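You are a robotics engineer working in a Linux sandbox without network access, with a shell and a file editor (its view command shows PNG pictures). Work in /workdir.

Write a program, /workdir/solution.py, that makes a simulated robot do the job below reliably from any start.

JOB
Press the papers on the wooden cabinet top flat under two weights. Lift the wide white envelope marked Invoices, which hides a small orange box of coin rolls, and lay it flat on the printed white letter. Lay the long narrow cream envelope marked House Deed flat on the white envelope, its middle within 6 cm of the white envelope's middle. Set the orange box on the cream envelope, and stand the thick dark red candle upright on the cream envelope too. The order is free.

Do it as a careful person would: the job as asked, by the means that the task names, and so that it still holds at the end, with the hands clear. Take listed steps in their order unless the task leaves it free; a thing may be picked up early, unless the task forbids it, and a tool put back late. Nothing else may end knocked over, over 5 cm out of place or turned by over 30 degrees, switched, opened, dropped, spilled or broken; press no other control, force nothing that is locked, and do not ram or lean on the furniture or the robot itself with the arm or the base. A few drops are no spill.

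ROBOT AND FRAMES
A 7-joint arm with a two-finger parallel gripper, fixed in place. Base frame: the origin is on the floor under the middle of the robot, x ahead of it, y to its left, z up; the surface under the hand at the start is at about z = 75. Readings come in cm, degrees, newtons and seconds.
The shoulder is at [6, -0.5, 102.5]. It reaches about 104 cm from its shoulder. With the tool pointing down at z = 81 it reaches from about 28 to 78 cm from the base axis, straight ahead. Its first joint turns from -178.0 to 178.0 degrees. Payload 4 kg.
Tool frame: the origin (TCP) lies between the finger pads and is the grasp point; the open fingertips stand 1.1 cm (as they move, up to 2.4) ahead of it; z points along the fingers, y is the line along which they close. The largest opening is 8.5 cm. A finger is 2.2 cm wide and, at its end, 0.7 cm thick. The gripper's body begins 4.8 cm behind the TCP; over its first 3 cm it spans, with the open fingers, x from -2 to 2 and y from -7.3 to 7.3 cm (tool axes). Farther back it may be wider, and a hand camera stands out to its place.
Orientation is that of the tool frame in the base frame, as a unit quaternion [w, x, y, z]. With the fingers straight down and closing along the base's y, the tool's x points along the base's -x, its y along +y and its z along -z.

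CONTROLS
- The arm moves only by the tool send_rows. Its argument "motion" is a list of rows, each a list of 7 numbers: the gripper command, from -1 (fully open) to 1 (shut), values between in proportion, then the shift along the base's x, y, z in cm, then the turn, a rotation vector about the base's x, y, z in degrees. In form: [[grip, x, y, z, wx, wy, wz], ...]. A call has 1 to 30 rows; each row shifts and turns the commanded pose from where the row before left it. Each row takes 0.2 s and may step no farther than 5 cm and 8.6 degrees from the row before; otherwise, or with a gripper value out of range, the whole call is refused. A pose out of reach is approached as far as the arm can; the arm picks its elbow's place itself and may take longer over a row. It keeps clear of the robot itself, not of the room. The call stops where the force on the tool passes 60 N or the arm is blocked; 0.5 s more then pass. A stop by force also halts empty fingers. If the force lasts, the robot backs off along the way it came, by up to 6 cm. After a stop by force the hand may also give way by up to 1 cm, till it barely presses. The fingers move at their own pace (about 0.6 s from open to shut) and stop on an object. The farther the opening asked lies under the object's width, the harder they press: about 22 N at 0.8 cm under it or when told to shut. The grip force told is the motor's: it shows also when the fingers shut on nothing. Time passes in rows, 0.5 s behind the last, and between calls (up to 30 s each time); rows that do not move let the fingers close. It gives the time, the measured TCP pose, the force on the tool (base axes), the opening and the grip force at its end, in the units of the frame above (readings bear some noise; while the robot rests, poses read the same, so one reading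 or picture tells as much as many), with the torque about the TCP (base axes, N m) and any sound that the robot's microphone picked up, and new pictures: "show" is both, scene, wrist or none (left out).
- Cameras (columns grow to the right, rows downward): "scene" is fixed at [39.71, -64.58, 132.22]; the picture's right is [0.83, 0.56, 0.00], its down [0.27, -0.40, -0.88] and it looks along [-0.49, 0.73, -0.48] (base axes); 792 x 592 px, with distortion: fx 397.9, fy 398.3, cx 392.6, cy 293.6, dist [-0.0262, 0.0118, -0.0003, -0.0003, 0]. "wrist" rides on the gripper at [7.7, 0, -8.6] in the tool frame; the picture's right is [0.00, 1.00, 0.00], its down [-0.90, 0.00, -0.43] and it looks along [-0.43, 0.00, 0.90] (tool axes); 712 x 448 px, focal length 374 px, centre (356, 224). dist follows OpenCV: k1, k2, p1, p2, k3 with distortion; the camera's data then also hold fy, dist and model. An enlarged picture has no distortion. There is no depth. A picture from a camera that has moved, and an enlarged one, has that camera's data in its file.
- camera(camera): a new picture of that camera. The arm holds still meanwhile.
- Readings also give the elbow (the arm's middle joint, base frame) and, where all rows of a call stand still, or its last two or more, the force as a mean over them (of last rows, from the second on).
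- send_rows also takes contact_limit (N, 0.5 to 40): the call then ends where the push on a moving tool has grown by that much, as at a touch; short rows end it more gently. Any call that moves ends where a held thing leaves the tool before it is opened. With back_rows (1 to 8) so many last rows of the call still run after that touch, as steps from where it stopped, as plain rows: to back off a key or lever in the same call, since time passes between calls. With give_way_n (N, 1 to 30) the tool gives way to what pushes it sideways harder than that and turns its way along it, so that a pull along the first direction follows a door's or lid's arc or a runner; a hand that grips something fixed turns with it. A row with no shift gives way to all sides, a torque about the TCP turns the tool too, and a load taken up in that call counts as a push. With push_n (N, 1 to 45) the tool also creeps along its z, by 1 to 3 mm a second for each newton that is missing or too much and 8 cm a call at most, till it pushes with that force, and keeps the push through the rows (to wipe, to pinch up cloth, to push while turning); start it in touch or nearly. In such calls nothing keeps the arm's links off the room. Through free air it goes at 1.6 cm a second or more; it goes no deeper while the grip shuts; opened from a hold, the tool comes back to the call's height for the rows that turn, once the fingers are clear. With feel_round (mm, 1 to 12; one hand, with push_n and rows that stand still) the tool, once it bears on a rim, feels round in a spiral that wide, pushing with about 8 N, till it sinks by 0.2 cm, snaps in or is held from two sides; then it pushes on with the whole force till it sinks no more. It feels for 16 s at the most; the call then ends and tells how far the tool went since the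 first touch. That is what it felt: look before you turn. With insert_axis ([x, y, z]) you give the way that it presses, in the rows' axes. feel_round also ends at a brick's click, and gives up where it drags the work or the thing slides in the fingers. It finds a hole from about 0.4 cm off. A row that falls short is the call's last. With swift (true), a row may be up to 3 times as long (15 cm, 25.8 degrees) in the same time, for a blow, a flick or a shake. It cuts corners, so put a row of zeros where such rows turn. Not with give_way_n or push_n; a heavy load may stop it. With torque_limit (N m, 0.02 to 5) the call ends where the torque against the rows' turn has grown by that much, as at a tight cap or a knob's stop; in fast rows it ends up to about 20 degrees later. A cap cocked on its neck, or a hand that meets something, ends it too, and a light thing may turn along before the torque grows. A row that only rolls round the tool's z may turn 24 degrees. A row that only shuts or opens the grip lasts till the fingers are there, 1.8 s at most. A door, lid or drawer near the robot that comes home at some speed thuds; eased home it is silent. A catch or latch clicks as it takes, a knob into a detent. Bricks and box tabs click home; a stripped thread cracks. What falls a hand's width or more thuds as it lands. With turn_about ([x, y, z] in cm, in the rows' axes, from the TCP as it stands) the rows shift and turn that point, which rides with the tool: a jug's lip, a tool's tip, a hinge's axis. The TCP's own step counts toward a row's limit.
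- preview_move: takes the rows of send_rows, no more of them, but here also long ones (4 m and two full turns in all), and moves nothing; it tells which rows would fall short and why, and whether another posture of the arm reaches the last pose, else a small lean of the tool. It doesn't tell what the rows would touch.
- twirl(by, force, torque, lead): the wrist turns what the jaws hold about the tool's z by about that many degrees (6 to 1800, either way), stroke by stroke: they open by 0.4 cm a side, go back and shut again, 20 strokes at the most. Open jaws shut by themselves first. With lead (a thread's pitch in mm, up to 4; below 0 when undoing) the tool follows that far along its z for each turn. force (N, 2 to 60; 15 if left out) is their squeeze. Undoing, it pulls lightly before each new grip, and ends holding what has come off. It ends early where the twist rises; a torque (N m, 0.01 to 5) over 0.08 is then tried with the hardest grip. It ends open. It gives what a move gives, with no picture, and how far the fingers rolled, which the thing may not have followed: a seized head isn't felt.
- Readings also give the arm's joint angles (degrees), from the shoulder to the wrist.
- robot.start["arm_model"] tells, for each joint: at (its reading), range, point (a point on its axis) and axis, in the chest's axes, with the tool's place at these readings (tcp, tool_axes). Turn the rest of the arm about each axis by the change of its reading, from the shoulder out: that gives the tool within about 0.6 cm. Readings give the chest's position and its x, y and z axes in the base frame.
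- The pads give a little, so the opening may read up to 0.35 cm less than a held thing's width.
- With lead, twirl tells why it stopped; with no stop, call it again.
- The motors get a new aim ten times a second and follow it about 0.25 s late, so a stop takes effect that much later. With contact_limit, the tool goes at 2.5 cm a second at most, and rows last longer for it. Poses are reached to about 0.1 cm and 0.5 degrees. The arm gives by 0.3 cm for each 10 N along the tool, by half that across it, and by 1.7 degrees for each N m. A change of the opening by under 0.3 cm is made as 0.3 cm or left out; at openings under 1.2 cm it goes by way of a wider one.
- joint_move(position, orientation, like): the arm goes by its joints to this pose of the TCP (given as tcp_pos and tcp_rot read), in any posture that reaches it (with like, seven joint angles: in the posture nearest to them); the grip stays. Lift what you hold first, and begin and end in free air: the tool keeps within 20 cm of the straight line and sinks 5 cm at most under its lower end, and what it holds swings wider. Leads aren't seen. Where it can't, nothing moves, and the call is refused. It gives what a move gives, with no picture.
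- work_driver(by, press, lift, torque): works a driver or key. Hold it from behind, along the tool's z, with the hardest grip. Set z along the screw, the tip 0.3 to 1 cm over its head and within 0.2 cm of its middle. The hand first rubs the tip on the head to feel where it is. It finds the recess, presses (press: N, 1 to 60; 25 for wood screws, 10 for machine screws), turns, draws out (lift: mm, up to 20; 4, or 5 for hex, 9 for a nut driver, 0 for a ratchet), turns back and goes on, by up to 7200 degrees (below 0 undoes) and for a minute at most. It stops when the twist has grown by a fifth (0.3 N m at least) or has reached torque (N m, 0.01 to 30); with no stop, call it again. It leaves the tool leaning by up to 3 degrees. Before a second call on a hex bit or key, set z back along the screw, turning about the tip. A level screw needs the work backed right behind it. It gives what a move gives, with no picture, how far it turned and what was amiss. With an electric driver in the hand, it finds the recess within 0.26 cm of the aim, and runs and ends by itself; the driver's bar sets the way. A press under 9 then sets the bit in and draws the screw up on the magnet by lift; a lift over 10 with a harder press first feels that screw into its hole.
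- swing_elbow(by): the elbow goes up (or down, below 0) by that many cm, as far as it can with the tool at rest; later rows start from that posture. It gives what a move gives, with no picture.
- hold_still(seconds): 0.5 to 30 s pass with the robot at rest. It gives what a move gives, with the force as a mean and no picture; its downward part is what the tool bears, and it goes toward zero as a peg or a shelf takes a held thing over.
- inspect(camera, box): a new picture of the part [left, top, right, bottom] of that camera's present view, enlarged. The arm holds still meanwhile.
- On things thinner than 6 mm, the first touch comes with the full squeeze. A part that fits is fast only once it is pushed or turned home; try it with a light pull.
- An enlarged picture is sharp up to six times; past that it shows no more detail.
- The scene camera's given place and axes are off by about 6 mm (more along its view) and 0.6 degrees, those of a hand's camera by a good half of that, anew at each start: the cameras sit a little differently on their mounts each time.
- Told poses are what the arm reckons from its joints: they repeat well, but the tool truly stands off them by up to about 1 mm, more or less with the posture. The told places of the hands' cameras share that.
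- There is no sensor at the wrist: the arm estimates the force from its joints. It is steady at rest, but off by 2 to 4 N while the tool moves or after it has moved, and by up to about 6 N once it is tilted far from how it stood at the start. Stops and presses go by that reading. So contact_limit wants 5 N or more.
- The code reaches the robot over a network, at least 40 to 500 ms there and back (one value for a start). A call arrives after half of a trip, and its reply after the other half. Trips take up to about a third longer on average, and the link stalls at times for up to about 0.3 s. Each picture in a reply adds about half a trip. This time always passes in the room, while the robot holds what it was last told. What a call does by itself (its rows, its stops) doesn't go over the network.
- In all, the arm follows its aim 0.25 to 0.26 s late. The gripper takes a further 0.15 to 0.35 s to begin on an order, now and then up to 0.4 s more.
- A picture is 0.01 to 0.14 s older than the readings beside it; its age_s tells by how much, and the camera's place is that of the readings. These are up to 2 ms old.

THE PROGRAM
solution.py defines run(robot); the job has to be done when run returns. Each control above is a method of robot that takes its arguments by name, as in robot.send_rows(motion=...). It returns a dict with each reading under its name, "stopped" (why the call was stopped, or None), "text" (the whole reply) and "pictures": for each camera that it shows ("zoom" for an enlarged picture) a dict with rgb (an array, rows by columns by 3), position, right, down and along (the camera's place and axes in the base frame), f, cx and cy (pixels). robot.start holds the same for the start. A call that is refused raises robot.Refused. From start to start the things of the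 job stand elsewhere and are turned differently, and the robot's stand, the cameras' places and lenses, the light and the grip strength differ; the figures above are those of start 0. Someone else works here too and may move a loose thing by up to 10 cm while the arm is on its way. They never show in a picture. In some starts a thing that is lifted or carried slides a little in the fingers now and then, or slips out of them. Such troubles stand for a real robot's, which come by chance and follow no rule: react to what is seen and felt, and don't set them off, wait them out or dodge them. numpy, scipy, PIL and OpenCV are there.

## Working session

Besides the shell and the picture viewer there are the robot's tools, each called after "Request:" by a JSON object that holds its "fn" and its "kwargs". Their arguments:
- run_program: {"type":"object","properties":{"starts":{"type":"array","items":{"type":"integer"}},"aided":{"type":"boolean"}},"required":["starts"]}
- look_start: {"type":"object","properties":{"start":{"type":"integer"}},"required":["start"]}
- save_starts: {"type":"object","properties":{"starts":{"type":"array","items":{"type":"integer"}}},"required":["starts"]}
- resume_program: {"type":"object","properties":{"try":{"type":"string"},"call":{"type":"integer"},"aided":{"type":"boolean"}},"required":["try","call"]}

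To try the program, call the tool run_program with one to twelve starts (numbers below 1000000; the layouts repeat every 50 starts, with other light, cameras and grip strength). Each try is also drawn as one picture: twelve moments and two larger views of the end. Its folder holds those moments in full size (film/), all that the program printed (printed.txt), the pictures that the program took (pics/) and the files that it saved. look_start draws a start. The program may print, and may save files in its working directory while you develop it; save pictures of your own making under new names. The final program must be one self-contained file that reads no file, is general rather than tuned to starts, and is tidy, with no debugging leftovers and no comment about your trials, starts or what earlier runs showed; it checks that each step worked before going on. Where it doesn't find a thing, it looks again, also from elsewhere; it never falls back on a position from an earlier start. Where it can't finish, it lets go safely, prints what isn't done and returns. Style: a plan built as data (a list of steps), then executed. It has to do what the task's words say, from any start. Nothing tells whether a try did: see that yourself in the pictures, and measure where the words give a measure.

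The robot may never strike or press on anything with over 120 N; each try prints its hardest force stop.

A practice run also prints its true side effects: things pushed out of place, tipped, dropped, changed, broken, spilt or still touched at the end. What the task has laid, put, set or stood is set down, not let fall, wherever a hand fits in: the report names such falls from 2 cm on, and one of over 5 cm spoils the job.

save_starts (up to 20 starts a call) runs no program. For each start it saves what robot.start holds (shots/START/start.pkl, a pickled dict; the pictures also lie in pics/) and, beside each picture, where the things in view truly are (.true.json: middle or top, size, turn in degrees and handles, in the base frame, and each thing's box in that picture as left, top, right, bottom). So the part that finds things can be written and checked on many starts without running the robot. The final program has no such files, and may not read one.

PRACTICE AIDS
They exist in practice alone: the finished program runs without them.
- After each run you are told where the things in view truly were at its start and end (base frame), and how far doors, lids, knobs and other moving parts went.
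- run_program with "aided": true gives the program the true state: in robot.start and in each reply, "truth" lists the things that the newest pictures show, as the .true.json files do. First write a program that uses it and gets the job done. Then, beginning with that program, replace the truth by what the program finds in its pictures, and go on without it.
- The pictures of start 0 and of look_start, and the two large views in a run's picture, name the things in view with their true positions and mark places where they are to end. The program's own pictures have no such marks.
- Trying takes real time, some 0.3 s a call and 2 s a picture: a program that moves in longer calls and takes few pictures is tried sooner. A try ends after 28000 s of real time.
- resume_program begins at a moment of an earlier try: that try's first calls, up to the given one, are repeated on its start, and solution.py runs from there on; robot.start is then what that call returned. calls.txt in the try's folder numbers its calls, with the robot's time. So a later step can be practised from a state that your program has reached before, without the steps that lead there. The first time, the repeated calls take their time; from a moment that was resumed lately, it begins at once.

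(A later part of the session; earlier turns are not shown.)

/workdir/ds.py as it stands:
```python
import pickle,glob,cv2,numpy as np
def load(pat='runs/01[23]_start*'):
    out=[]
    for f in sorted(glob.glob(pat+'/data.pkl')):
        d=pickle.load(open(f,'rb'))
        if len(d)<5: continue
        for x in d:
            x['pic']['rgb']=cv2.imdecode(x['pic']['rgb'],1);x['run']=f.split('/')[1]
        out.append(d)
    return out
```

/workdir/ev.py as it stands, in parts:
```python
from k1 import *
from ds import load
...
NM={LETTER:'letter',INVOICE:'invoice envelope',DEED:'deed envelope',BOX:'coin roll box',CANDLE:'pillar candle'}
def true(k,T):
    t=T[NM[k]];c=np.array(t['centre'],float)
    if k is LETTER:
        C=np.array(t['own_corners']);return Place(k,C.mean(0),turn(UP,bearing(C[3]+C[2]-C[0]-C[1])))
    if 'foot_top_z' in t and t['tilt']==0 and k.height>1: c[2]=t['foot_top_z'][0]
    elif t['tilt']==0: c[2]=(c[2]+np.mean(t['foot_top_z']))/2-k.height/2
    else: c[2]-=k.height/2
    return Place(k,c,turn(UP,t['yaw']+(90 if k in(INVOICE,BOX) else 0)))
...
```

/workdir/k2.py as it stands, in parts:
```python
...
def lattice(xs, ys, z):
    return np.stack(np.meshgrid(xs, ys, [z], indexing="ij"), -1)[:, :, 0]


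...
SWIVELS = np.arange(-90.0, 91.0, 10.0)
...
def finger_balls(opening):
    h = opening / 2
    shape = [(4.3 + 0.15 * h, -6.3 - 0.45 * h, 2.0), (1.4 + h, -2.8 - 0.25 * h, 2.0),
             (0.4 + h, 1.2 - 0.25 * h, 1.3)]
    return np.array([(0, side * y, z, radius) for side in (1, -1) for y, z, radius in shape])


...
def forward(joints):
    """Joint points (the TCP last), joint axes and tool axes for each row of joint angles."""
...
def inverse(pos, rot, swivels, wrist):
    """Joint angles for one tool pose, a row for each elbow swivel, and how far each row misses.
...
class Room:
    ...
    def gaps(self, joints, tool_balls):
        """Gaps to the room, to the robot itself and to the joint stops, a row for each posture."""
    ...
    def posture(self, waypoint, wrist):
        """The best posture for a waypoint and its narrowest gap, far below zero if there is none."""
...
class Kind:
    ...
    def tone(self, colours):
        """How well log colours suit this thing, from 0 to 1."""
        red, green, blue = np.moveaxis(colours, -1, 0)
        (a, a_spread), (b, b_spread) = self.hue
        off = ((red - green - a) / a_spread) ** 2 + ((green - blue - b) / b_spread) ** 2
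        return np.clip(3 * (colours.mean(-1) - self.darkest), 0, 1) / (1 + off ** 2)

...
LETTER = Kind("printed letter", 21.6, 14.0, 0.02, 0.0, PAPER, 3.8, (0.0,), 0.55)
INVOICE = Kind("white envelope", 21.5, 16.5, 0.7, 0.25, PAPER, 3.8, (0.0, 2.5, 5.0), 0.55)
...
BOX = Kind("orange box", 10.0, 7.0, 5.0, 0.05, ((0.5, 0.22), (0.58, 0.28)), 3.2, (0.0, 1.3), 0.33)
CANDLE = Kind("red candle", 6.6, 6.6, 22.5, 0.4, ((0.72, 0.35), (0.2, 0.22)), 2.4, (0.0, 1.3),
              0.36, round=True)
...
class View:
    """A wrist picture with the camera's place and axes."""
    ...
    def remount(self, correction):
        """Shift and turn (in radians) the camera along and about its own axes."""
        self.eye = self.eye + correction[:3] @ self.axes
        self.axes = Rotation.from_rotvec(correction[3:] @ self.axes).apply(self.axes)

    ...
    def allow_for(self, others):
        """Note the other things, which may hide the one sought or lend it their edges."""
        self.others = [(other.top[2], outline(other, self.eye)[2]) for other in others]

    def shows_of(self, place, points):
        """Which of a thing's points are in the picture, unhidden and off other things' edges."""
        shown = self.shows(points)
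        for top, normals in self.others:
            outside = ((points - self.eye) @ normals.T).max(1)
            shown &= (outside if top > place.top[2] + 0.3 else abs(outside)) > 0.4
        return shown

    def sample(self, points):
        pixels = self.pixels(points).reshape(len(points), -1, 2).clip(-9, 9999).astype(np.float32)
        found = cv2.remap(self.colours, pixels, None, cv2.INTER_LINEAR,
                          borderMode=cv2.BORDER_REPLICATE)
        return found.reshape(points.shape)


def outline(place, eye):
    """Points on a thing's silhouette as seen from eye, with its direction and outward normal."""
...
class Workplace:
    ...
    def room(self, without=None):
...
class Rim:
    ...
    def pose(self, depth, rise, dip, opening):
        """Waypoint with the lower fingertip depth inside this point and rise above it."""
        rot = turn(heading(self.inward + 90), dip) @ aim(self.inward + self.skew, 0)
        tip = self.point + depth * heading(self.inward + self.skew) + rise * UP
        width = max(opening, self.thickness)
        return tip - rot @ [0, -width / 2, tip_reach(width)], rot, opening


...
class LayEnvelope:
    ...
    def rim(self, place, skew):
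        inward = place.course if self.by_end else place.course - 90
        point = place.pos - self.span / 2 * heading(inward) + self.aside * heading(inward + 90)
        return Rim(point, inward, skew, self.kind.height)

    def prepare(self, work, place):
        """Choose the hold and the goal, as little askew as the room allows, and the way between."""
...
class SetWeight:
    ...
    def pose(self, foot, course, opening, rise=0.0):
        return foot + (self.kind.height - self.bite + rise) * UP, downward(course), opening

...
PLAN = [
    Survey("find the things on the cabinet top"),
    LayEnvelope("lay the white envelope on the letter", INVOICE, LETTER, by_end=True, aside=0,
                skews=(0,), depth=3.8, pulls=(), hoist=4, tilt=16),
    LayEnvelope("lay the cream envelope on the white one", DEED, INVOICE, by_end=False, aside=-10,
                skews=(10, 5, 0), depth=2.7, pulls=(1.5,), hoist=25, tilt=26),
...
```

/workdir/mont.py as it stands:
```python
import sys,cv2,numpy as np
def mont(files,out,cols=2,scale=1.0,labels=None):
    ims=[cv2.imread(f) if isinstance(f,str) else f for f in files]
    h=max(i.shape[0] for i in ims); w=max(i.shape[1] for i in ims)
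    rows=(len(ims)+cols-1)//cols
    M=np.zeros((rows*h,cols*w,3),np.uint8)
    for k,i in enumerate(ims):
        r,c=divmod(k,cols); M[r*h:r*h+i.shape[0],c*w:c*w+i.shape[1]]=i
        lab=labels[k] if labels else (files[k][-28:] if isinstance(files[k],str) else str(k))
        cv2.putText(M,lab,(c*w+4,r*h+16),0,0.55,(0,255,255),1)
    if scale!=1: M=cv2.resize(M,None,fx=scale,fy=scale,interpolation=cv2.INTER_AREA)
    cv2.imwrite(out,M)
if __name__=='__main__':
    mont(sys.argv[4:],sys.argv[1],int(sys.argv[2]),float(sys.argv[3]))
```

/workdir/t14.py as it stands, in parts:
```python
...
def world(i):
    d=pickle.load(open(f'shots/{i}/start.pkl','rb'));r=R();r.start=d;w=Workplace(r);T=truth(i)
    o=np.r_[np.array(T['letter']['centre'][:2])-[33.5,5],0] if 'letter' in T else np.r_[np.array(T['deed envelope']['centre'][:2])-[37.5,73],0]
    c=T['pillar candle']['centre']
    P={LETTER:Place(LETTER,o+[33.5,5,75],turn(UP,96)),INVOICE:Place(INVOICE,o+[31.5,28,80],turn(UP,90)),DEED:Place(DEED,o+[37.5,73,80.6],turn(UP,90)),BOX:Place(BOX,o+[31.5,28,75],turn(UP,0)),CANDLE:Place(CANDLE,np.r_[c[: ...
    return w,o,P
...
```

```bash
cd /workdir && cut -c1-230 runs/014_start0/log.txt | head -40; echo; cut -c1-230 runs/014_start4/log.txt
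```

```text
   0.0 DO survey
  25.9 SEE letter 5 0.87 err [ 0.1  -0.17  0.    0.01] at [33.6   4.83 75.  ] 96
  25.9 SEE pillar 5 0.70 err [ 0.09 -0.17 -0.18  0.  ] at [30.49 53.13 74.82] 3
  25.9 SEE invoice 5 0.93 err [ 0.09 -0.17 -0.12  0.09] at [31.59 27.83 79.86] 90
  25.9 SEE deed 5 0.64 err [ 0.24  0.07 -0.24  0.05] at [37.74 73.07 80.36] 90
  25.9 ORIGIN [24.87  5.01 75.  ] [ 0.21 -0.03 -0.09  0.08 -0.09  0.07] [(np.float64(0.88), array([-0.03,  0.01,  0.  , -0.1 ])), (np.float64(0.71), array([-0.08, -0.08, -0.  ,  0.  ])), (np.float64(0.94), array([-0.01, -0.  , -0.
  25.9 SEE invoice 2 0.94 err [-0.01  0.   -0.06  0.04] at [31.49 28.   79.92] 90
  25.9 SEE letter 4 0.92 err [-0.03  0.01  0.02 -0.09] at [33.47  5.01 75.02] 96
  25.9 DO invoice envelope
  25.9 PREP skew 0 course 86 route 8
  66.6 SEE invoice 1 0.89 err [-0.04  0.12  0.06 -0.03] at [31.46 28.12 80.03] 90
  72.0 STOP invoice envelope stopped in row 4: the arm was blocked (forearm on something outside); the commanded pose is now the measured o [31.94 12.43 83.34]
  78.9 TROUBLE stopped in row 4: the arm was blocked (forearm on something outside); the commanded pose is now the measured one
 107.6 SEE invoice 2 0.92 err [-0.02  0.03 -0.03 -0.  ] at [31.48 28.03 79.95] 90
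 107.6 SEE letter 2 0.92 err [-0.04  0.13  0.07 -0.05] at [33.46  5.13 75.07] 96
 107.6 DO invoice envelope
 107.6 PREP skew 0 course 86 route 11
 137.2 SEE invoice 1 0.89 err [-0.03  0.12  0.01 -0.06] at [31.47 28.12 79.99] 90
 142.9 STOP invoice envelope stopped in row 5: the arm was blocked; the commanded pose is now the measured one [31.73 12.9  82.21]
 149.7 TROUBLE stopped in row 5: the arm was blocked; the commanded pose is now the measured one
 180.1 SEE invoice 2 0.92 err [ 0.    0.02 -0.05  0.01] at [31.5  28.02 79.93] 90
 180.1 SEE letter 2 0.92 err [-0.05  0.14  0.08 -0.08] at [33.45  5.14 75.08] 96
 180.1 DO invoice envelope
 180.1 PREP skew 0 course 86 route 10
 204.8 SEE invoice 1 0.89 err [-0.03  0.11  0.04 -0.06] at [31.47 28.11 80.01] 90
 210.5 STOP invoice envelope stopped in row 5: the arm was blocked (forearm on something outside); the commanded pose is now the measured o [31.89 12.72 82.23]
 217.7 TROUBLE stopped in row 5: the arm was blocked (forearm on something outside); the commanded pose is now the measured one
 248.4 SEE invoice 2 0.92 err [ 0.01  0.02 -0.1  -0.01] at [31.51 28.02 79.88] 90
 248.4 SEE letter 2 0.92 err [-0.04  0.08  0.02 -0.08] at [33.46  5.08 75.02] 96
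 248.4 DO invoice envelope
 248.4 PREP skew 0 course 86 route 8
 273.3 SEE invoice 1 0.89 err [-0.05  0.1   0.   -0.  ] at [31.45 28.1  79.98] 90
 278.9 STOP invoice envelope stopped in row 4: the arm was blocked; the commanded pose is now the measured one [31.89 12.62 82.74]
 286.0 TROUBLE stopped in row 4: the arm was blocked; the commanded pose is now the measured one
 324.1 SEE invoice 2 0.92 err [ 0.01  0.03 -0.09  0.  ] at [31.51 28.03 79.88] 90
 324.1 SEE letter 2 0.92 err [-0.05  0.1   0.02 -0.1 ] at [33.45  5.1  75.02] 96
 324.1 DO invoice envelope
 324.1 PREP skew 0 course 86 route 8
 352.9 SEE invoice 1 0.89 err [-0.05  0.13  0.03 -0.02] at [31.45 28.13 80.01] 90
 360.4 STOP invoice envelope stopped in row 3: the arm was blocked (forearm on something outside); the commanded pose is now the measured o [32.26 13.72 81.89]

   0.0 DO survey
  33.0 SEE letter 5 0.81 err [-0.34 -0.01 -0.2  -0.03] at [48.16 -5.01 74.8 ] 96
  33.0 SEE pillar 5 0.55 err [-0.36 -0.1  -0.16  0.  ] at [45.64 40.6  74.84] 1
  33.0 SEE invoice 5 0.88 err [-0.28 -0.04 -0.24  0.08] at [46.22 17.96 79.74] 90
  33.0 SEE deed 5 0.76 err [-0.23 -0.01 -0.43  0.04] at [52.27 62.99 80.17] 90
  33.0 ORIGIN [39.84 -5.18 75.  ] [-0.14 -0.09 -0.03 -0.36 -0.02  0.22] [(np.float64(0.82), array([-0.26, -0.18,  0.  , -0.22])), (np.float64(0.56), array([-0.16, -0.25, -0.  ,  0.  ])), (np.float64(0.9), array([-0.15, -0.21, -0.0
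  33.0 SEE invoice 4 0.91 err [-0.15 -0.21 -0.05 -0.11] at [46.35 17.79 79.92] 90
  33.0 SEE letter 3 0.91 err [-0.29 -0.16  0.04 -0.22] at [48.21 -5.16 75.04] 96
  33.0 DO invoice envelope
  33.0 PREP skew 0 course 91 route 6
  71.7 SEE invoice 1 0.87 err [-0.15  0.    0.01  0.1 ] at [46.35 18.   79.98] 90
  82.9 MOVED invoice envelope invoice envelope [46.5, 18.0, 80.3] [46.5, 18.2, 81.1] 0.0 0.0 tcp [46.41  8.52 82.65]
  84.6 HOLD invoice envelope [-0.08  0.06  9.83] 0.72 22.7
  96.0 PRELAY 0.77 [-0.13 -0.03  0.02 -0.01] joints [ -46.2   75.3    0.7   61.9  133.6 -111.8   60.7]
 140.6 SEE invoice 2 0.92 err [-0.11 -0.17 -0.12 -0.01] at [48.09 -4.47 74.91] 90
 150.5 SEE deed 2 0.91 err [-0.02 -0.13 -0.17 -0.02] at [52.48 62.87 80.43] 90
 157.4 SEE invoice 2 0.92 err [-0.1  -0.16 -0.12  0.03] at [48.1  -4.46 74.9 ] 90
 157.4 DO deed envelope
 157.4 PREP skew 0 course 105 route 11
 185.0 SEE deed 1 0.64 err [ 0.13 -0.17 -0.08 -0.02] at [52.63 62.83 80.52] 90
 195.6 MOVED deed envelope deed envelope [52.5, 63.0, 80.9] [52.6, 63.0, 81.5] 90.0 90.0 tcp [47.66 52.87 82.54]
 197.3 HOLD deed envelope [10.16  0.03  5.11] 0.6 22.1
 209.5 HOLD deed envelope [10.4   0.03  3.63] 0.6 21.8
 211.1 SLID deed envelope [-0.1  -0.03  0.8 ] [51.9, 63.2, 84.7] 3 0.6
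 236.0 PRELAY 0.38 [ 0.24 -0.13 -0.12 -0.04] joints [-61.3  66.3   1.8 137.5  74.9 -87.6 112.7]
 266.9 SEE deed 2 0.83 err [-0.09 -0.22 -0.08 -0.3 ] at [49.81 -4.52 75.62] 112
 273.7 SEE invoice 2 0.92 err [-0.09 -0.13 -0.17  0.05] at [48.11 -4.43 74.85] 90
 273.7 SEE coin 2 0.42 err [-0.32 -0.36  0.3  -0.67] at [46.18 17.64 75.3 ] 179
 273.7 SEE deed 3 0.83 err [-0.09 -0.21 -0.08 -0.3 ] at [49.81 -4.51 75.62] 112
 273.7 DO coin roll box
 283.7 SEE coin 1 0.64 err [-0.16 -0.2  -0.05 -0.13] at [46.34 17.8  74.95] 180
 289.4 SINK 0.8 [-0.1   0.94] true -0.09
 292.0 HOLD coin roll box [-0.19  0.09  0.51] 6.92 22.6
 294.2 SINK 4 [-0.    0.98] true 0.02
 296.4 SINK 4 [0.1  0.98] true -0.0
 298.6 SINK 4 [-0.    0.98] true -0.03
 300.8 SINK 4 [-0.    0.99] true -0.07
 303.0 SLID coin roll box [ 0.04 -0.06  0.38] [48.6, 7.0, 80.0] 1 6.88
 303.0 SINK 4 [0.4  0.98] true 0.3
 305.2 SINK 4 [-0.    0.99] true -0.01
 307.5 SINK 4 [-0.1   0.99] true -0.07
 309.6 SINK 4 [0.1  0.97] true 0.04
 311.9 SINK 4 [-0.    0.98] true -0.08
 314.2 SINK 4 [-0.1   0.96] true -0.03
 316.4 SLID coin roll box [-0.05  0.01  0.67] [51.7, -9.3, 79.7] 1 6.88
 316.4 SINK 4 [0.5  0.95] true 0.66
 318.6 STOP coin roll box stopped in row 4: the force on the tool changed by as much as was asked; the commanded pose now lies on the ro [51.6  -9.16 80.35]
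 339.2 SEE coin 2 0.49 err [-0.12 -0.17 -0.12 -0.66] at [51.68 -9.57 76.18] 111
 345.6 SEE deed 2 0.79 err [-0.13 -0.13 -0.11  0.08] at [49.97 -4.53 75.62] 112
 364.3 SEE pillar 2 0.65 err [-0.08 -0.19 -0.09  0.  ] at [45.92 40.51 74.91] 178
 364.3 SEE deed 3 0.68 err [-0.14 -0.13 -0.09  0.03] at [49.96 -4.53 75.63] 112
 364.3 DO pillar candle
 370.1 SEE pillar 1 0.57 err [-0.14 -0.13 -0.06  0.  ] at [45.86 40.57 74.94] 179
 376.3 SINK 0.8 [0.2  0.93] true -0.08
 379.1 HOLD pillar candle [0.08 0.07 8.21] 6.48 22.8
 381.3 SLID pillar candle [-0.02 -0.02  3.02] [45.9, 40.6, 86.3] 0 6.48
 381.3 SINK 4 [2.7  0.74] true 2.98
 383.6 STOP pillar candle stopped in row 3: the force on the tool changed by as much as was asked; the commanded pose now lies on the ro [45.88 40.56 97.53]
 390.4 TROUBLE the red candle is slipping
 399.4 SEE pillar 2 0.64 err [-0.1  -0.2  -0.08  0.  ] at [45.8  40.4  74.92] 169
 412.9 SEE deed 2 0.62 err [-0.13 -0.12 -0.11 -0.01] at [49.97 -4.52 75.62] 112
 412.9 DO pillar candle
 428.1 SEE pillar 1 0.61 err [-0.16 -0.13 -0.04  0.  ] at [45.74 40.47 74.96] 170
 434.2 SINK 0.8 [0.2  0.94] true 0.05
 437.0 HOLD pillar candle [0.   0.07 8.29] 6.48 22.5
 439.8 SLID pillar candle [ 0.03 -0.02  2.56] [45.7, 40.5, 86.3] 0 6.48
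 439.8 SINK 4 [2.4  0.76] true 2.61
 441.7 STOP pillar candle stopped in row 3: the force on the tool changed by as much as was asked; the commanded pose now lies on the ro [45.71 40.47 97.15]
 448.8 TROUBLE the red candle is slipping
 457.7 SEE pillar 2 0.65 err [-0.05 -0.26 -0.2   0.  ] at [45.65 40.24 74.8 ] 177
 471.0 SEE deed 2 0.62 err [-0.14 -0.13 -0.14  0.02] at [49.96 -4.53 75.59] 112
 471.0 DO pillar candle
 485.1 SEE pillar 1 0.60 err [-0.14 -0.17 -0.12  0.  ] at [45.56 40.33 74.88] 177
 491.4 SINK 0.8 [-0.    0.93] true -0.18
 494.2 HOLD pillar candle [ 0.08 -0.04  8.25] 6.48 23.1
 496.4 SINK 4 [-0.    0.99] true 0.03
 498.5 SINK 4 [-0.    0.99] true 0.06
 500.8 SINK 4 [-0.    0.99] true 0.09
 502.9 SINK 4 [-0.    0.99] true 0.01
 505.2 SINK 4 [0.1  0.99] true 0.06
 507.4 SINK 4 [-0.    0.99] true -0.06
 509.6 SINK 4 [-0.    0.99] true -0.12
 511.8 SINK 4 [0.1  0.97] true -0.09
 514.1 SINK 4 [-0.1   0.96] true -0.12
 516.3 SINK 4 [-0.    0.98] true -0.05
 518.5 SINK 4 [-0.    0.98] true -0.07
 520.6 SINK 4 [-0.    0.99] true -0.07
 522.8 SINK 4 [-0.    0.99] true -0.02
 525.0 SINK 4 [-0.    0.99] true -0.02
 527.2 SINK 4 [0.2  0.97] true 0.19
 529.5 SLID pillar candle [-0.    0.09  0.37] [47.8, 0.6, 87.6] 0 6.48
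 529.5 STOP pillar candle stopped in row 5: the force on the tool changed by as much as was asked; the commanded pose now lies on the ro [47.83  0.5  96.22]
 547.8 SEE pillar 2 0.37 err [-0.19 -0.18 -0.1   0.  ] at [47.61  0.42 76.2 ] 114
 547.8 SEE deed 2 0.74 err [-0.18 -0.15 -0.07 -0.23] at [49.92 -4.65 75.63] 112
 555.5 SEE invoice 2 0.88 err [-0.15 -0.06 -0.14  0.13] at [48.25 -4.56 74.88] 90
 555.5 SEE deed 3 0.76 err [-0.17 -0.13 -0.02 -0.2 ] at [49.93 -4.63 75.68] 112
 555.5 SEE invoice 2 0.88 err [-0.15 -0.06 -0.14  0.13] at [48.25 -4.56 74.89] 90
 555.5 SEE coin 3 0.40 err [  2.58  -0.69  -0.17 -89.32] at [ 54.38 -10.19  76.13] 22
 555.5 SEE deed 3 0.74 err [-0.17 -0.13 -0.02 -0.2 ] at [49.93 -4.63 75.68] 112
 555.5 SEE pillar 3 0.38 err [-0.21 -0.16 -0.07  0.  ] at [47.59  0.44 76.23] 116
 555.5 SEE deed 3 0.74 err [-0.17 -0.13 -0.02 -0.2 ] at [49.93 -4.63 75.68] 112
 555.5 END {'invoice': ([48.4, -4.5, 75.4], 0), 'letter': ([48.5, -4.8, 75.0], None), 'deed': ([50.1, -4.5, 76.0], 0), 'pillar': ([47.8, 0.6, 87.6], 0), 'coin': ([51.8, -9.5, 78.8], 0)}
```

View /workdir/runs/014_start0/film.png

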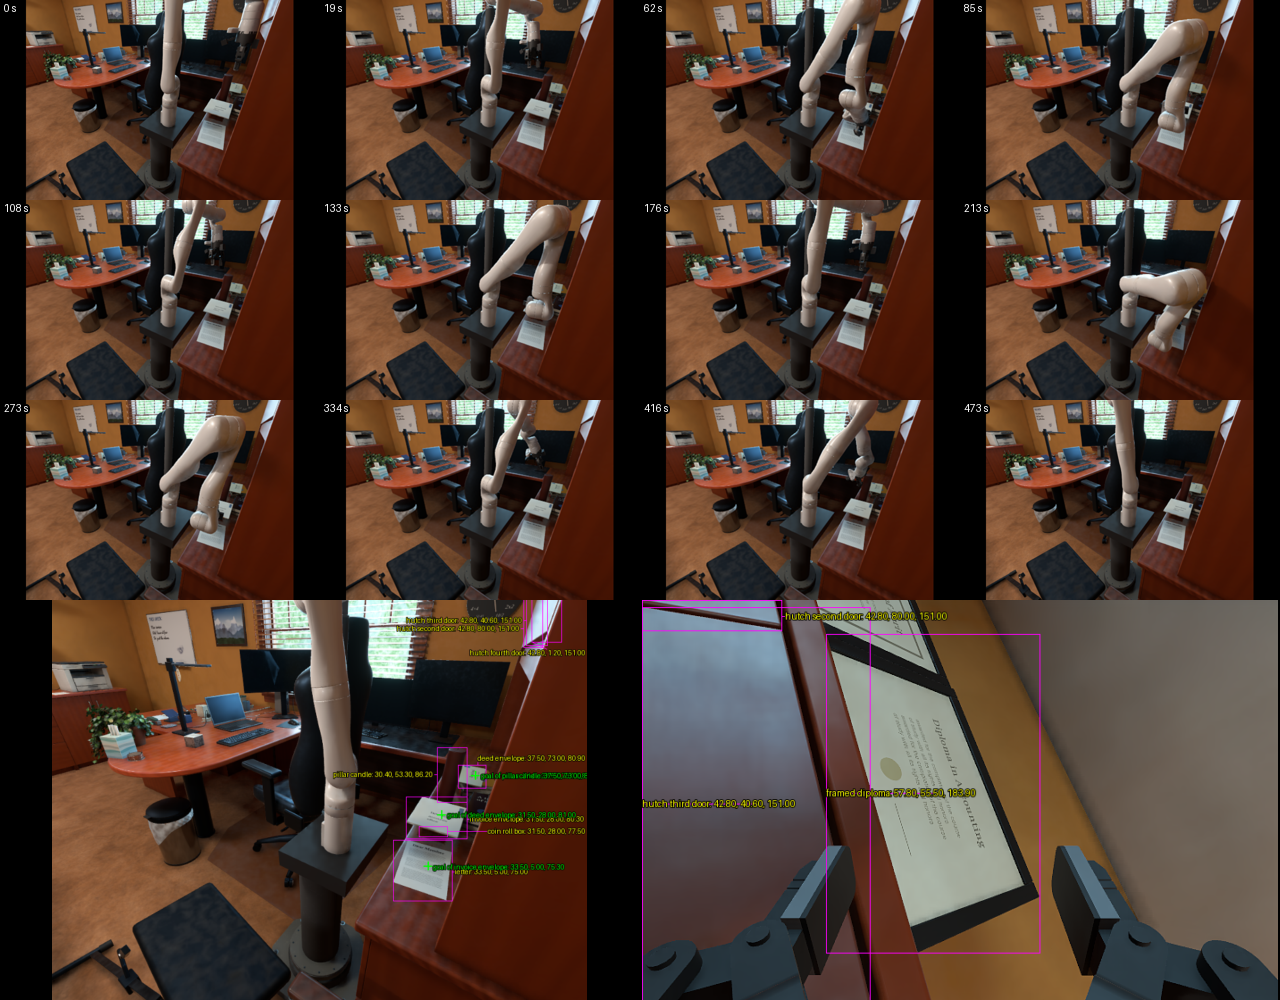

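```bash
cd /workdir && sed -n 20,45p runs/014_start0/calls.txt; tail -12 runs/014_start0/log.txt | cut -c1-200; cat > t15.py <<'E'
from t14 import *
for i in (0,2,1,6,4):
    w,o,P=world(i);w.places=P;w.origin=o+[24.8,5,75];room=w.room();s=PLAN[1];rim=s.rim(P[INVOICE],0)
    print('stand',o)
    for name,wp in (('pre',rim.pose(-6,5,20,5)),('-2',rim.pose(-2,-1,8,5)),('in',rim.pose(3.8,-1,8,5)),('lift',rim.pose(3.8,4,4,0))):
        q,e=inverse(wp[0],wp[1],SWIVELS,-1);g=w.room(INVOICE).gaps(q,finger_balls(5))
        arm=g[:,:12].min(1);lim=g[:,-14:].min(1)
        print(name,room.posture(wp,-1));
        if i==0: print('   arm',arm);print('   lim',lim)
E
python3 t15.py
```

```text
20 56.3 s joint_move
21 58.3 s joint_move
22 59.7 s joint_move
23 61.8 s joint_move
24 64.2 s joint_move
25 66.6 s send_rows
26 67.0 s camera
27 72.0 s send_rows
28 74.1 s send_rows
29 78.9 s send_rows
30 84.6 s joint_move
31 87.1 s joint_move
32 88.8 s joint_move
33 90.6 s joint_move
34 92.8 s joint_move
35 94.8 s joint_move
36 96.3 s joint_move
37 98.1 s joint_move
38 101.4 s joint_move
39 103.6 s send_rows
40 103.9 s camera
41 107.6 s joint_move
42 108.0 s camera
43 118.5 s joint_move
44 120.9 s joint_move
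45 122.8 s joint_move
 367.3 TROUBLE stopped in row 3: the arm was blocked (forearm on something outside); the commanded pose is now the measured one
 395.3 SEE invoice 2 0.92 err [-0.01  0.02 -0.07 -0.05] at [31.49 28.02 79.9 ] 90
 395.3 SEE letter 2 0.92 err [-0.04  0.1   0.03 -0.07] at [33.46  5.1  75.03] 96
 395.3 DO invoice envelope
 395.3 PREP skew 0 course 86 route 8
 424.7 SEE invoice 1 0.89 err [-0.05  0.11  0.01 -0.03] at [31.45 28.11 79.98] 90
 432.4 STOP invoice envelope stopped in row 3: the arm was blocked (forearm on something outside); the commanded pose is now the measured o [32.27 14.   81.87]
 439.4 TROUBLE stopped in row 3: the arm was blocked (forearm on something outside); the commanded pose is now the measured one
 467.9 REFUSED joint_move it found no way there; nothing moved
 470.1 REFUSED joint_move it found no way there; nothing moved
 472.0 REFUSED joint_move it found no way there; nothing moved
 472.0 END {'invoice': ([31.5, 28.0, 80.3], 0), 'letter': ([33.5, 5.0, 75.0], None), 'deed': ([37.5, 73.0, 80.9], 0), 'coin': ([31.5, 28.0, 77.5], 0), 'pillar': ([30.4, 53.3, 86.2], 0)}
stand [0. 0. 0.]
pre (array([-36.4,  49. ,   0.5, 130.9, 126.7, -70.4,  90.1]), np.float64(4.092671929668988))
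   arm [-6.3 -4.7  0.6  2.2 -0.9 -4.1 -4.1 -1.9  1.   4.1  5.   5.   5.2  5.4  5.7  6.1  6.7  6.8  6.4]
   lim [-26.8 -19.5 -11.7  -3.5   4.9  12.9  13.1  13.4  13.7  14.1  14.4  14.8  15.   15.2  10.5  -3.2   7.4  15.5  15.5]
-2 (array([-48.6,  73.7, -17.6, 125.2, 129.9, -57.5,  92.5]), np.float64(1.1540864596127989))
   arm [-4.6 -6.1 -6.7 -6.5 -2.4 -1.1  0.9 -3.  -3.3 -3.  -0.   3.3  5.   5.1  5.3  5.5  5.2  5.   4.9]
   lim [-35.6 -27.3 -18.6  -9.7  -0.7   8.4  17.4  18.8  19.   19.3  19.5  19.8  20.   20.2  17.4   3.    2.7  17.3  16.1]
in (array([ -8.4,  74.5,  18.4, 130.7, 106.1, -92.9, 117.9]), np.float64(-0.11841679086184631))
   arm [-1.6 -3.6 -5.2 -5.3 -3.5 -1.7 -0.3  1.2 -1.4 -4.4 -4.1 -1.5  1.4  4.5  6.5  5.9  5.3  5.   4.9]
   lim [-41.5 -32.8 -23.6 -14.1  -4.6   5.   14.   14.3  14.5  14.8  15.   15.2  15.4  15.6  15.8  15.9  -3.4  16.   14.7]
lift (array([-10. ,  73.3,  18.7, 130.7, 109.8, -96.1, 117.2]), np.float64(1.020804095645448))
   arm [-2.3 -4.2 -5.6 -5.7 -2.7 -1.3  0.4  2.1 -2.4 -3.5 -3.3 -0.6  2.4  5.6  6.7  6.5  6.   5.6  5.5]
   lim [-42.2 -34.  -25.4 -16.3  -7.1   2.2  11.6  14.3  14.5  14.8  15.1  15.3  15.5  15.7  15.8  16.    2.2   8.6  15.6]
stand [ 0. -5.  0.]
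pre (array([-43.1,  49.2,   0.4, 125. , 134.6, -74.2,  85.9]), np.float64(4.985273982452578))
-2 (array([-48.3,  70.6,  -9. , 120.4, 134. , -68.4,  91.7]), np.float64(1.154084642510668))
in (array([-47.3,  73.9, -17.5, 125.9, 128.1, -57.1,  94. ]), np.float64(-0.11842644288340698))
lift (array([-48.9,  72.7, -17.9, 125.6, 130.2, -61.8,  91.8]), np.float64(1.0208188635014124))
stand [  0. -10.   0.]
pre (array([-48.5,  50.1,   0.3, 118.3, 140.7, -79. ,  82.4]), np.float64(4.997770207855811))
-2 (array([-46.6,  69.1,   0.4, 114.6, 136.3, -79.5,  92.9]), np.float64(1.1540831000498173))
in (array([-39.7,  70. ,   0.5, 121.5, 128. , -75.1,  99.4]), np.float64(-0.11842286202622465))
lift (array([-40.9,  68.9,   0.4, 121. , 130.1, -79.9,  97.8]), np.float64(1.0208118329230405))
stand [ 5. -5.  0.]
pre (array([-38. ,  50.2,   0.3, 117.9, 130.8, -77.8,  80.6]), np.float64(5.007154733136249))
-2 (array([-35.8,  69.1,   0.4, 113.8, 125.6, -80.6,  92.6]), np.float64(1.154082323172858))
in (array([-28. ,  69.6,   0.5, 119.2, 116.8, -78.3,  98.1]), np.float64(-0.11842135828283351))
lift (array([-29.3,  68.6,   0.4, 118.9, 118.8, -82.7,  96.8]), np.float64(1.0208102446812597))
stand [ 15. -10.   0.]
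pre (array([-35.5,  55.6,   0.2,  95.7, 130.1, -88. ,  67.1]), np.float64(5.139022026243754))
-2 (array([-33.8,  71. ,   0.3,  92.4, 124.6, -91.6,  76.4]), np.float64(1.1540818413894414))
in (array([-27.7,  70. ,   0.3,  98.5, 118.7, -87.7,  79.9]), np.float64(-0.11842068236376524))
lift (array([-28.7,  69.3,   0.3,  98.1, 118.9, -92.4,  79.1]), np.float64(1.020808587453403))
```

```bash
cd /workdir && ls runs/014_start4/pics | tail -12; python3 - <<'E'
import glob,cv2,numpy as np
from mont import mont
F=sorted(glob.glob('runs/014_start4/pics/*wrist.png'))
ims=[(255*(cv2.imread(f)/255)**.7).astype(np.uint8) for f in F[-4:]+F[13:15]]
mont(ims,'v/e.png',2,1,[f[-14:] for f in F[-4:]+F[13:15]])
E
cat > t15.py <<'E'
from t14 import *
for i in (0,1,4):
    w,o,P=world(i);w.places=P;w.origin=o+[24.8,5,75];s=PLAN[1]
    src,goal,slack,route=s.prepare(w,P[INVOICE])
    print(o,goal.course);print(np.c_[np.array(route),forward(np.array(route))[0][:,7]])
    L=np.linspace(route[0],route[-1],8);S=slack(L);print(S.min(1),S.argmin(1))
E
python3 t15.py
```

```text
293_wrist.json
293_wrist.png
295_wrist.json
295_wrist.png
297_wrist.json
297_wrist.png
303_wrist.json
303_wrist.png
306_wrist.json
306_wrist.png
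310_wrist.json
310_wrist.png
[0. 0. 0.] 86.00000000000001
[[-53.6  80.8 -33.5 129.3 130.3 -43.6  87.2  31.5  18.6  84.5]
 [-53.7  78.  -28.  125.9 132.1 -52.8  86.7  32.5  15.7  84.6]
 [-53.8  77.4 -26.9 125.2 132.4 -54.4  86.6  32.7  15.   84.6]
 [-53.9  74.7 -21.5 121.8 134.2 -62.7  86.2  33.3  11.6  84.6]
 [-54.   71.9 -16.1 118.3 135.9 -70.4  85.7  33.6   7.9  84.8]
 [-54.1  69.1 -10.6 114.9 137.7 -77.8  85.3  33.5   4.1  85.3]
 [-54.2  67.4  -7.4 112.7 138.7 -81.   85.   33.4   1.7  85.1]
 [-54.4  63.5   0.2 107.4 141.2 -87.1  84.4  32.9  -4.3  84.8]]
[ 1.3  0.  -0.8 -1.6 -2.  -0.1  1.8  2.3] [44 44 44 45 45 46 44 44]
[  0. -10.   0.] 86.00000000000001
[[-48.5  69.7  -9.2 120.7 134.3 -72.7  91.2  31.5   8.6  84.5]
 [-50.6  69.2  -8.3 115.6 136.8 -78.1  88.9  32.9   5.3  84.8]
 [-53.4  68.5  -7.1 108.8 140.  -85.   85.8  33.9   0.6  85.3]
 [-56.2  67.8  -5.5 101.9 143.3 -91.5  82.7  34.1  -4.4  85.6]
 [-56.9  67.6  -5.1 100.2 144.1 -93.   81.9  34.   -5.7  85.8]
 [-57.6  67.4  -4.4  98.5 144.9 -94.3  81.2  33.8  -7.   85.7]
 [-61.   66.8   0.1  90.  147.1 -99.7  77.5  32.9 -14.3  84.8]]
[ 1.3  0.8  0.4 -0.4 -0.6  0.4  1.5  2.3] [44 44 43 46 46 46 44 44]
[ 15. -10.   0.] 91.00000000000001
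[[ -28.7   69.3    0.3   98.1  118.9  -92.4   79.1   46.5    8.6   84.5]
 [ -33.    70.1    0.2   89.6  122.7  -97.3   73.6   48.2    3.4   85.2]
 [ -39.9   71.6    0.1   75.8  128.3 -105.1   65.5   49.4   -5.6   86. ]
 [ -40.7   72.     0.1   74.   129.  -106.    64.7   49.4   -6.7   85.9]
 [ -46.1   75.4    0.1   61.4  133.8 -111.6   60.    48.7  -14.3   84.8]]
[1.3 1.4 1.4 0.9 0.6 1.3 2.1 2.6] [44 44 45 46 46 46 10 10]
```

View /workdir/v/e.png

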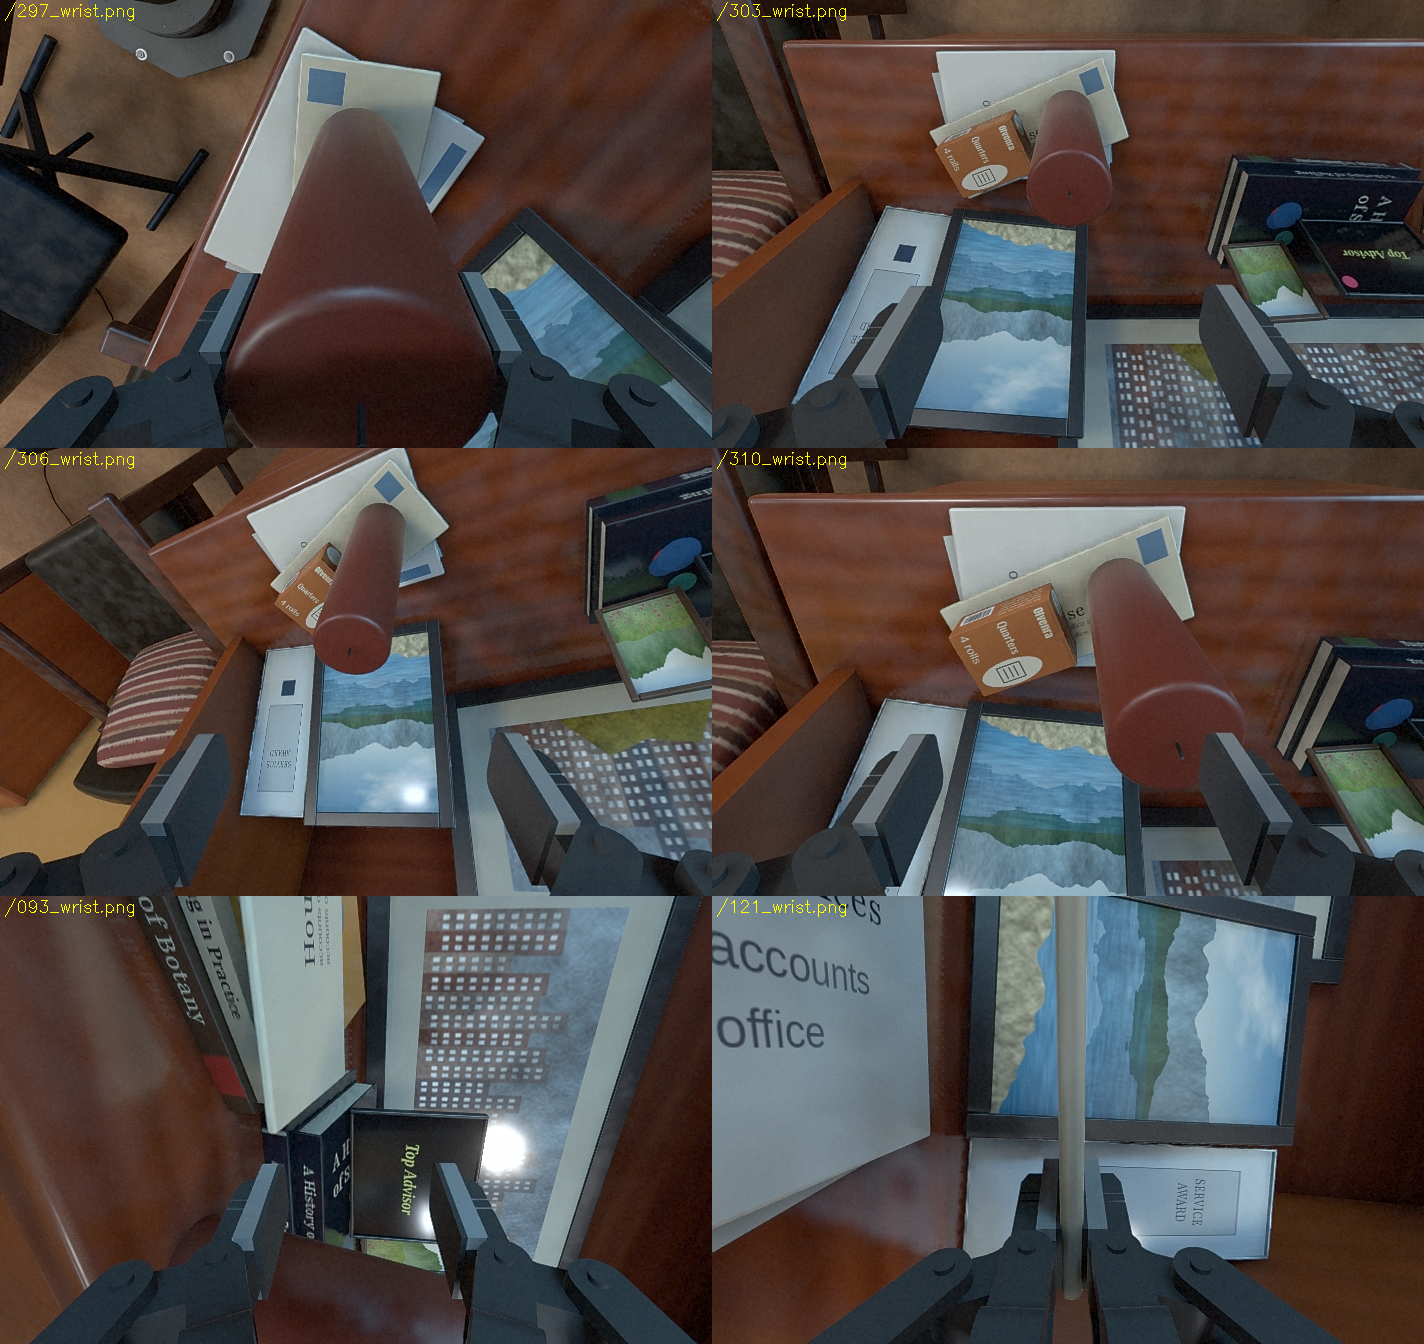

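```bash
cd /workdir && sed -i 's/^from k1 import/from k2 import/' ev.py && cat > t16.py <<'E'
from ev import *
import pickle
D=load();M=pickle.load(open('mounts.pkl','rb'))
def V(x,m):
    v=View(x['pic']);v.remount(m);return v
for k,tags in ((CANDLE,('survey','candle','candle20','end')),(BOX,('deed2','box','box10','end'))):
  for tag in tags:
    R=[]
    for d,m in zip(D,M):
        C=[]
        for x in d:
            if x['tag']!=tag or NM[k] not in x['truth']: continue
            v=V(x,m);t=true(k,x['truth']);v.allow_for([true(o,x['truth']) for o in NM if o is not k and NM[o] in x['truth']])
            P,_,N=outline(t,v.eye);s=v.shows_of(t,P)
            if s.sum()>5: C.append(np.log(v.sample((P-.35*N)[s][None])[0]))
        if C:
            C=np.vstack(C);h=np.c_[C[:,0]-C[:,1],C[:,1]-C[:,2],C.mean(1)];R.append(np.r_[np.median(h,0),np.percentile(h,85,0)-np.percentile(h,15,0),k.tone(C).mean()])
    R=np.array(R);print(k.name,tag,len(R),'\n  min',R.min(0),'\n  med',np.median(R,0),'\n  max',R.max(0))
R=[]
for d,m in zip(D,M):
    x=[x for x in d if x['tag']=='invoice'][0];v=V(x,m);L=true(LETTER,x['truth']).pos
    C=np.log(v.sample(lattice(L[0]+np.arange(-7,10.),L[1]-np.arange(13,18.),75))).reshape(-1,3);R.append(np.median(np.c_[C[:,0]-C[:,1],C[:,1]-C[:,2],C.mean(1)],0))
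print('table',np.min(R,0),np.median(R,0),np.max(R,0))
E
python3 t16.py
```

```text
red candle survey 17 
  min [0.62 0.11 3.24 0.21 0.14 0.33 0.73] 
  med [0.72 0.19 3.65 0.32 0.17 0.4  0.85] 
  max [0.79 0.21 3.83 0.52 0.23 0.89 0.9 ]
red candle candle 15 
  min [0.65 0.16 3.24 0.21 0.18 0.22 0.74] 
  med [0.75 0.23 3.61 0.29 0.21 0.36 0.8 ] 
  max [0.82 0.25 3.84 0.47 0.25 0.6  0.86]
red candle candle20 14 
  min [0.5  0.12 3.45 0.11 0.08 0.22 0.73] 
  med [0.61 0.18 3.72 0.16 0.11 0.3  0.92] 
  max [0.66 0.25 3.89 0.22 0.14 0.43 0.96]
red candle end 14 
  min [0.3  0.11 3.52 0.57 0.12 0.56 0.45] 
  med [0.42 0.17 3.85 0.61 0.18 0.72 0.55] 
  max [0.54 0.21 4.03 0.72 0.23 0.85 0.68]
orange box deed2 16 
  min [0.42 0.44 3.56 0.27 0.29 0.37 0.43] 
  med [0.51 0.53 4.1  0.46 0.56 0.6  0.63] 
  max [0.56 0.58 4.42 0.58 0.71 0.91 0.74]
orange box box 16 
  min [0.29 0.42 3.95 0.4  0.47 0.42 0.47] 
  med [0.49 0.52 4.17 0.47 0.55 0.62 0.64] 
  max [0.54 0.55 4.43 0.52 0.63 0.69 0.69]
orange box box10 16 
  min [0.36 0.44 3.9  0.21 0.27 0.3  0.57] 
  med [0.52 0.54 4.17 0.39 0.49 0.64 0.72] 
  max [0.55 0.59 4.55 0.52 0.63 1.13 0.75]
orange box end 14 
  min [0.43 0.39 3.97 0.35 0.41 0.56 0.47] 
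  med [0.5  0.46 4.23 0.49 0.49 0.81 0.6 ] 
  max [0.56 0.54 4.42 0.56 0.6  1.32 0.66]
table [0.64 0.34 3.54] [0.71 0.4  3.89] [0.76 0.43 4.04]
```

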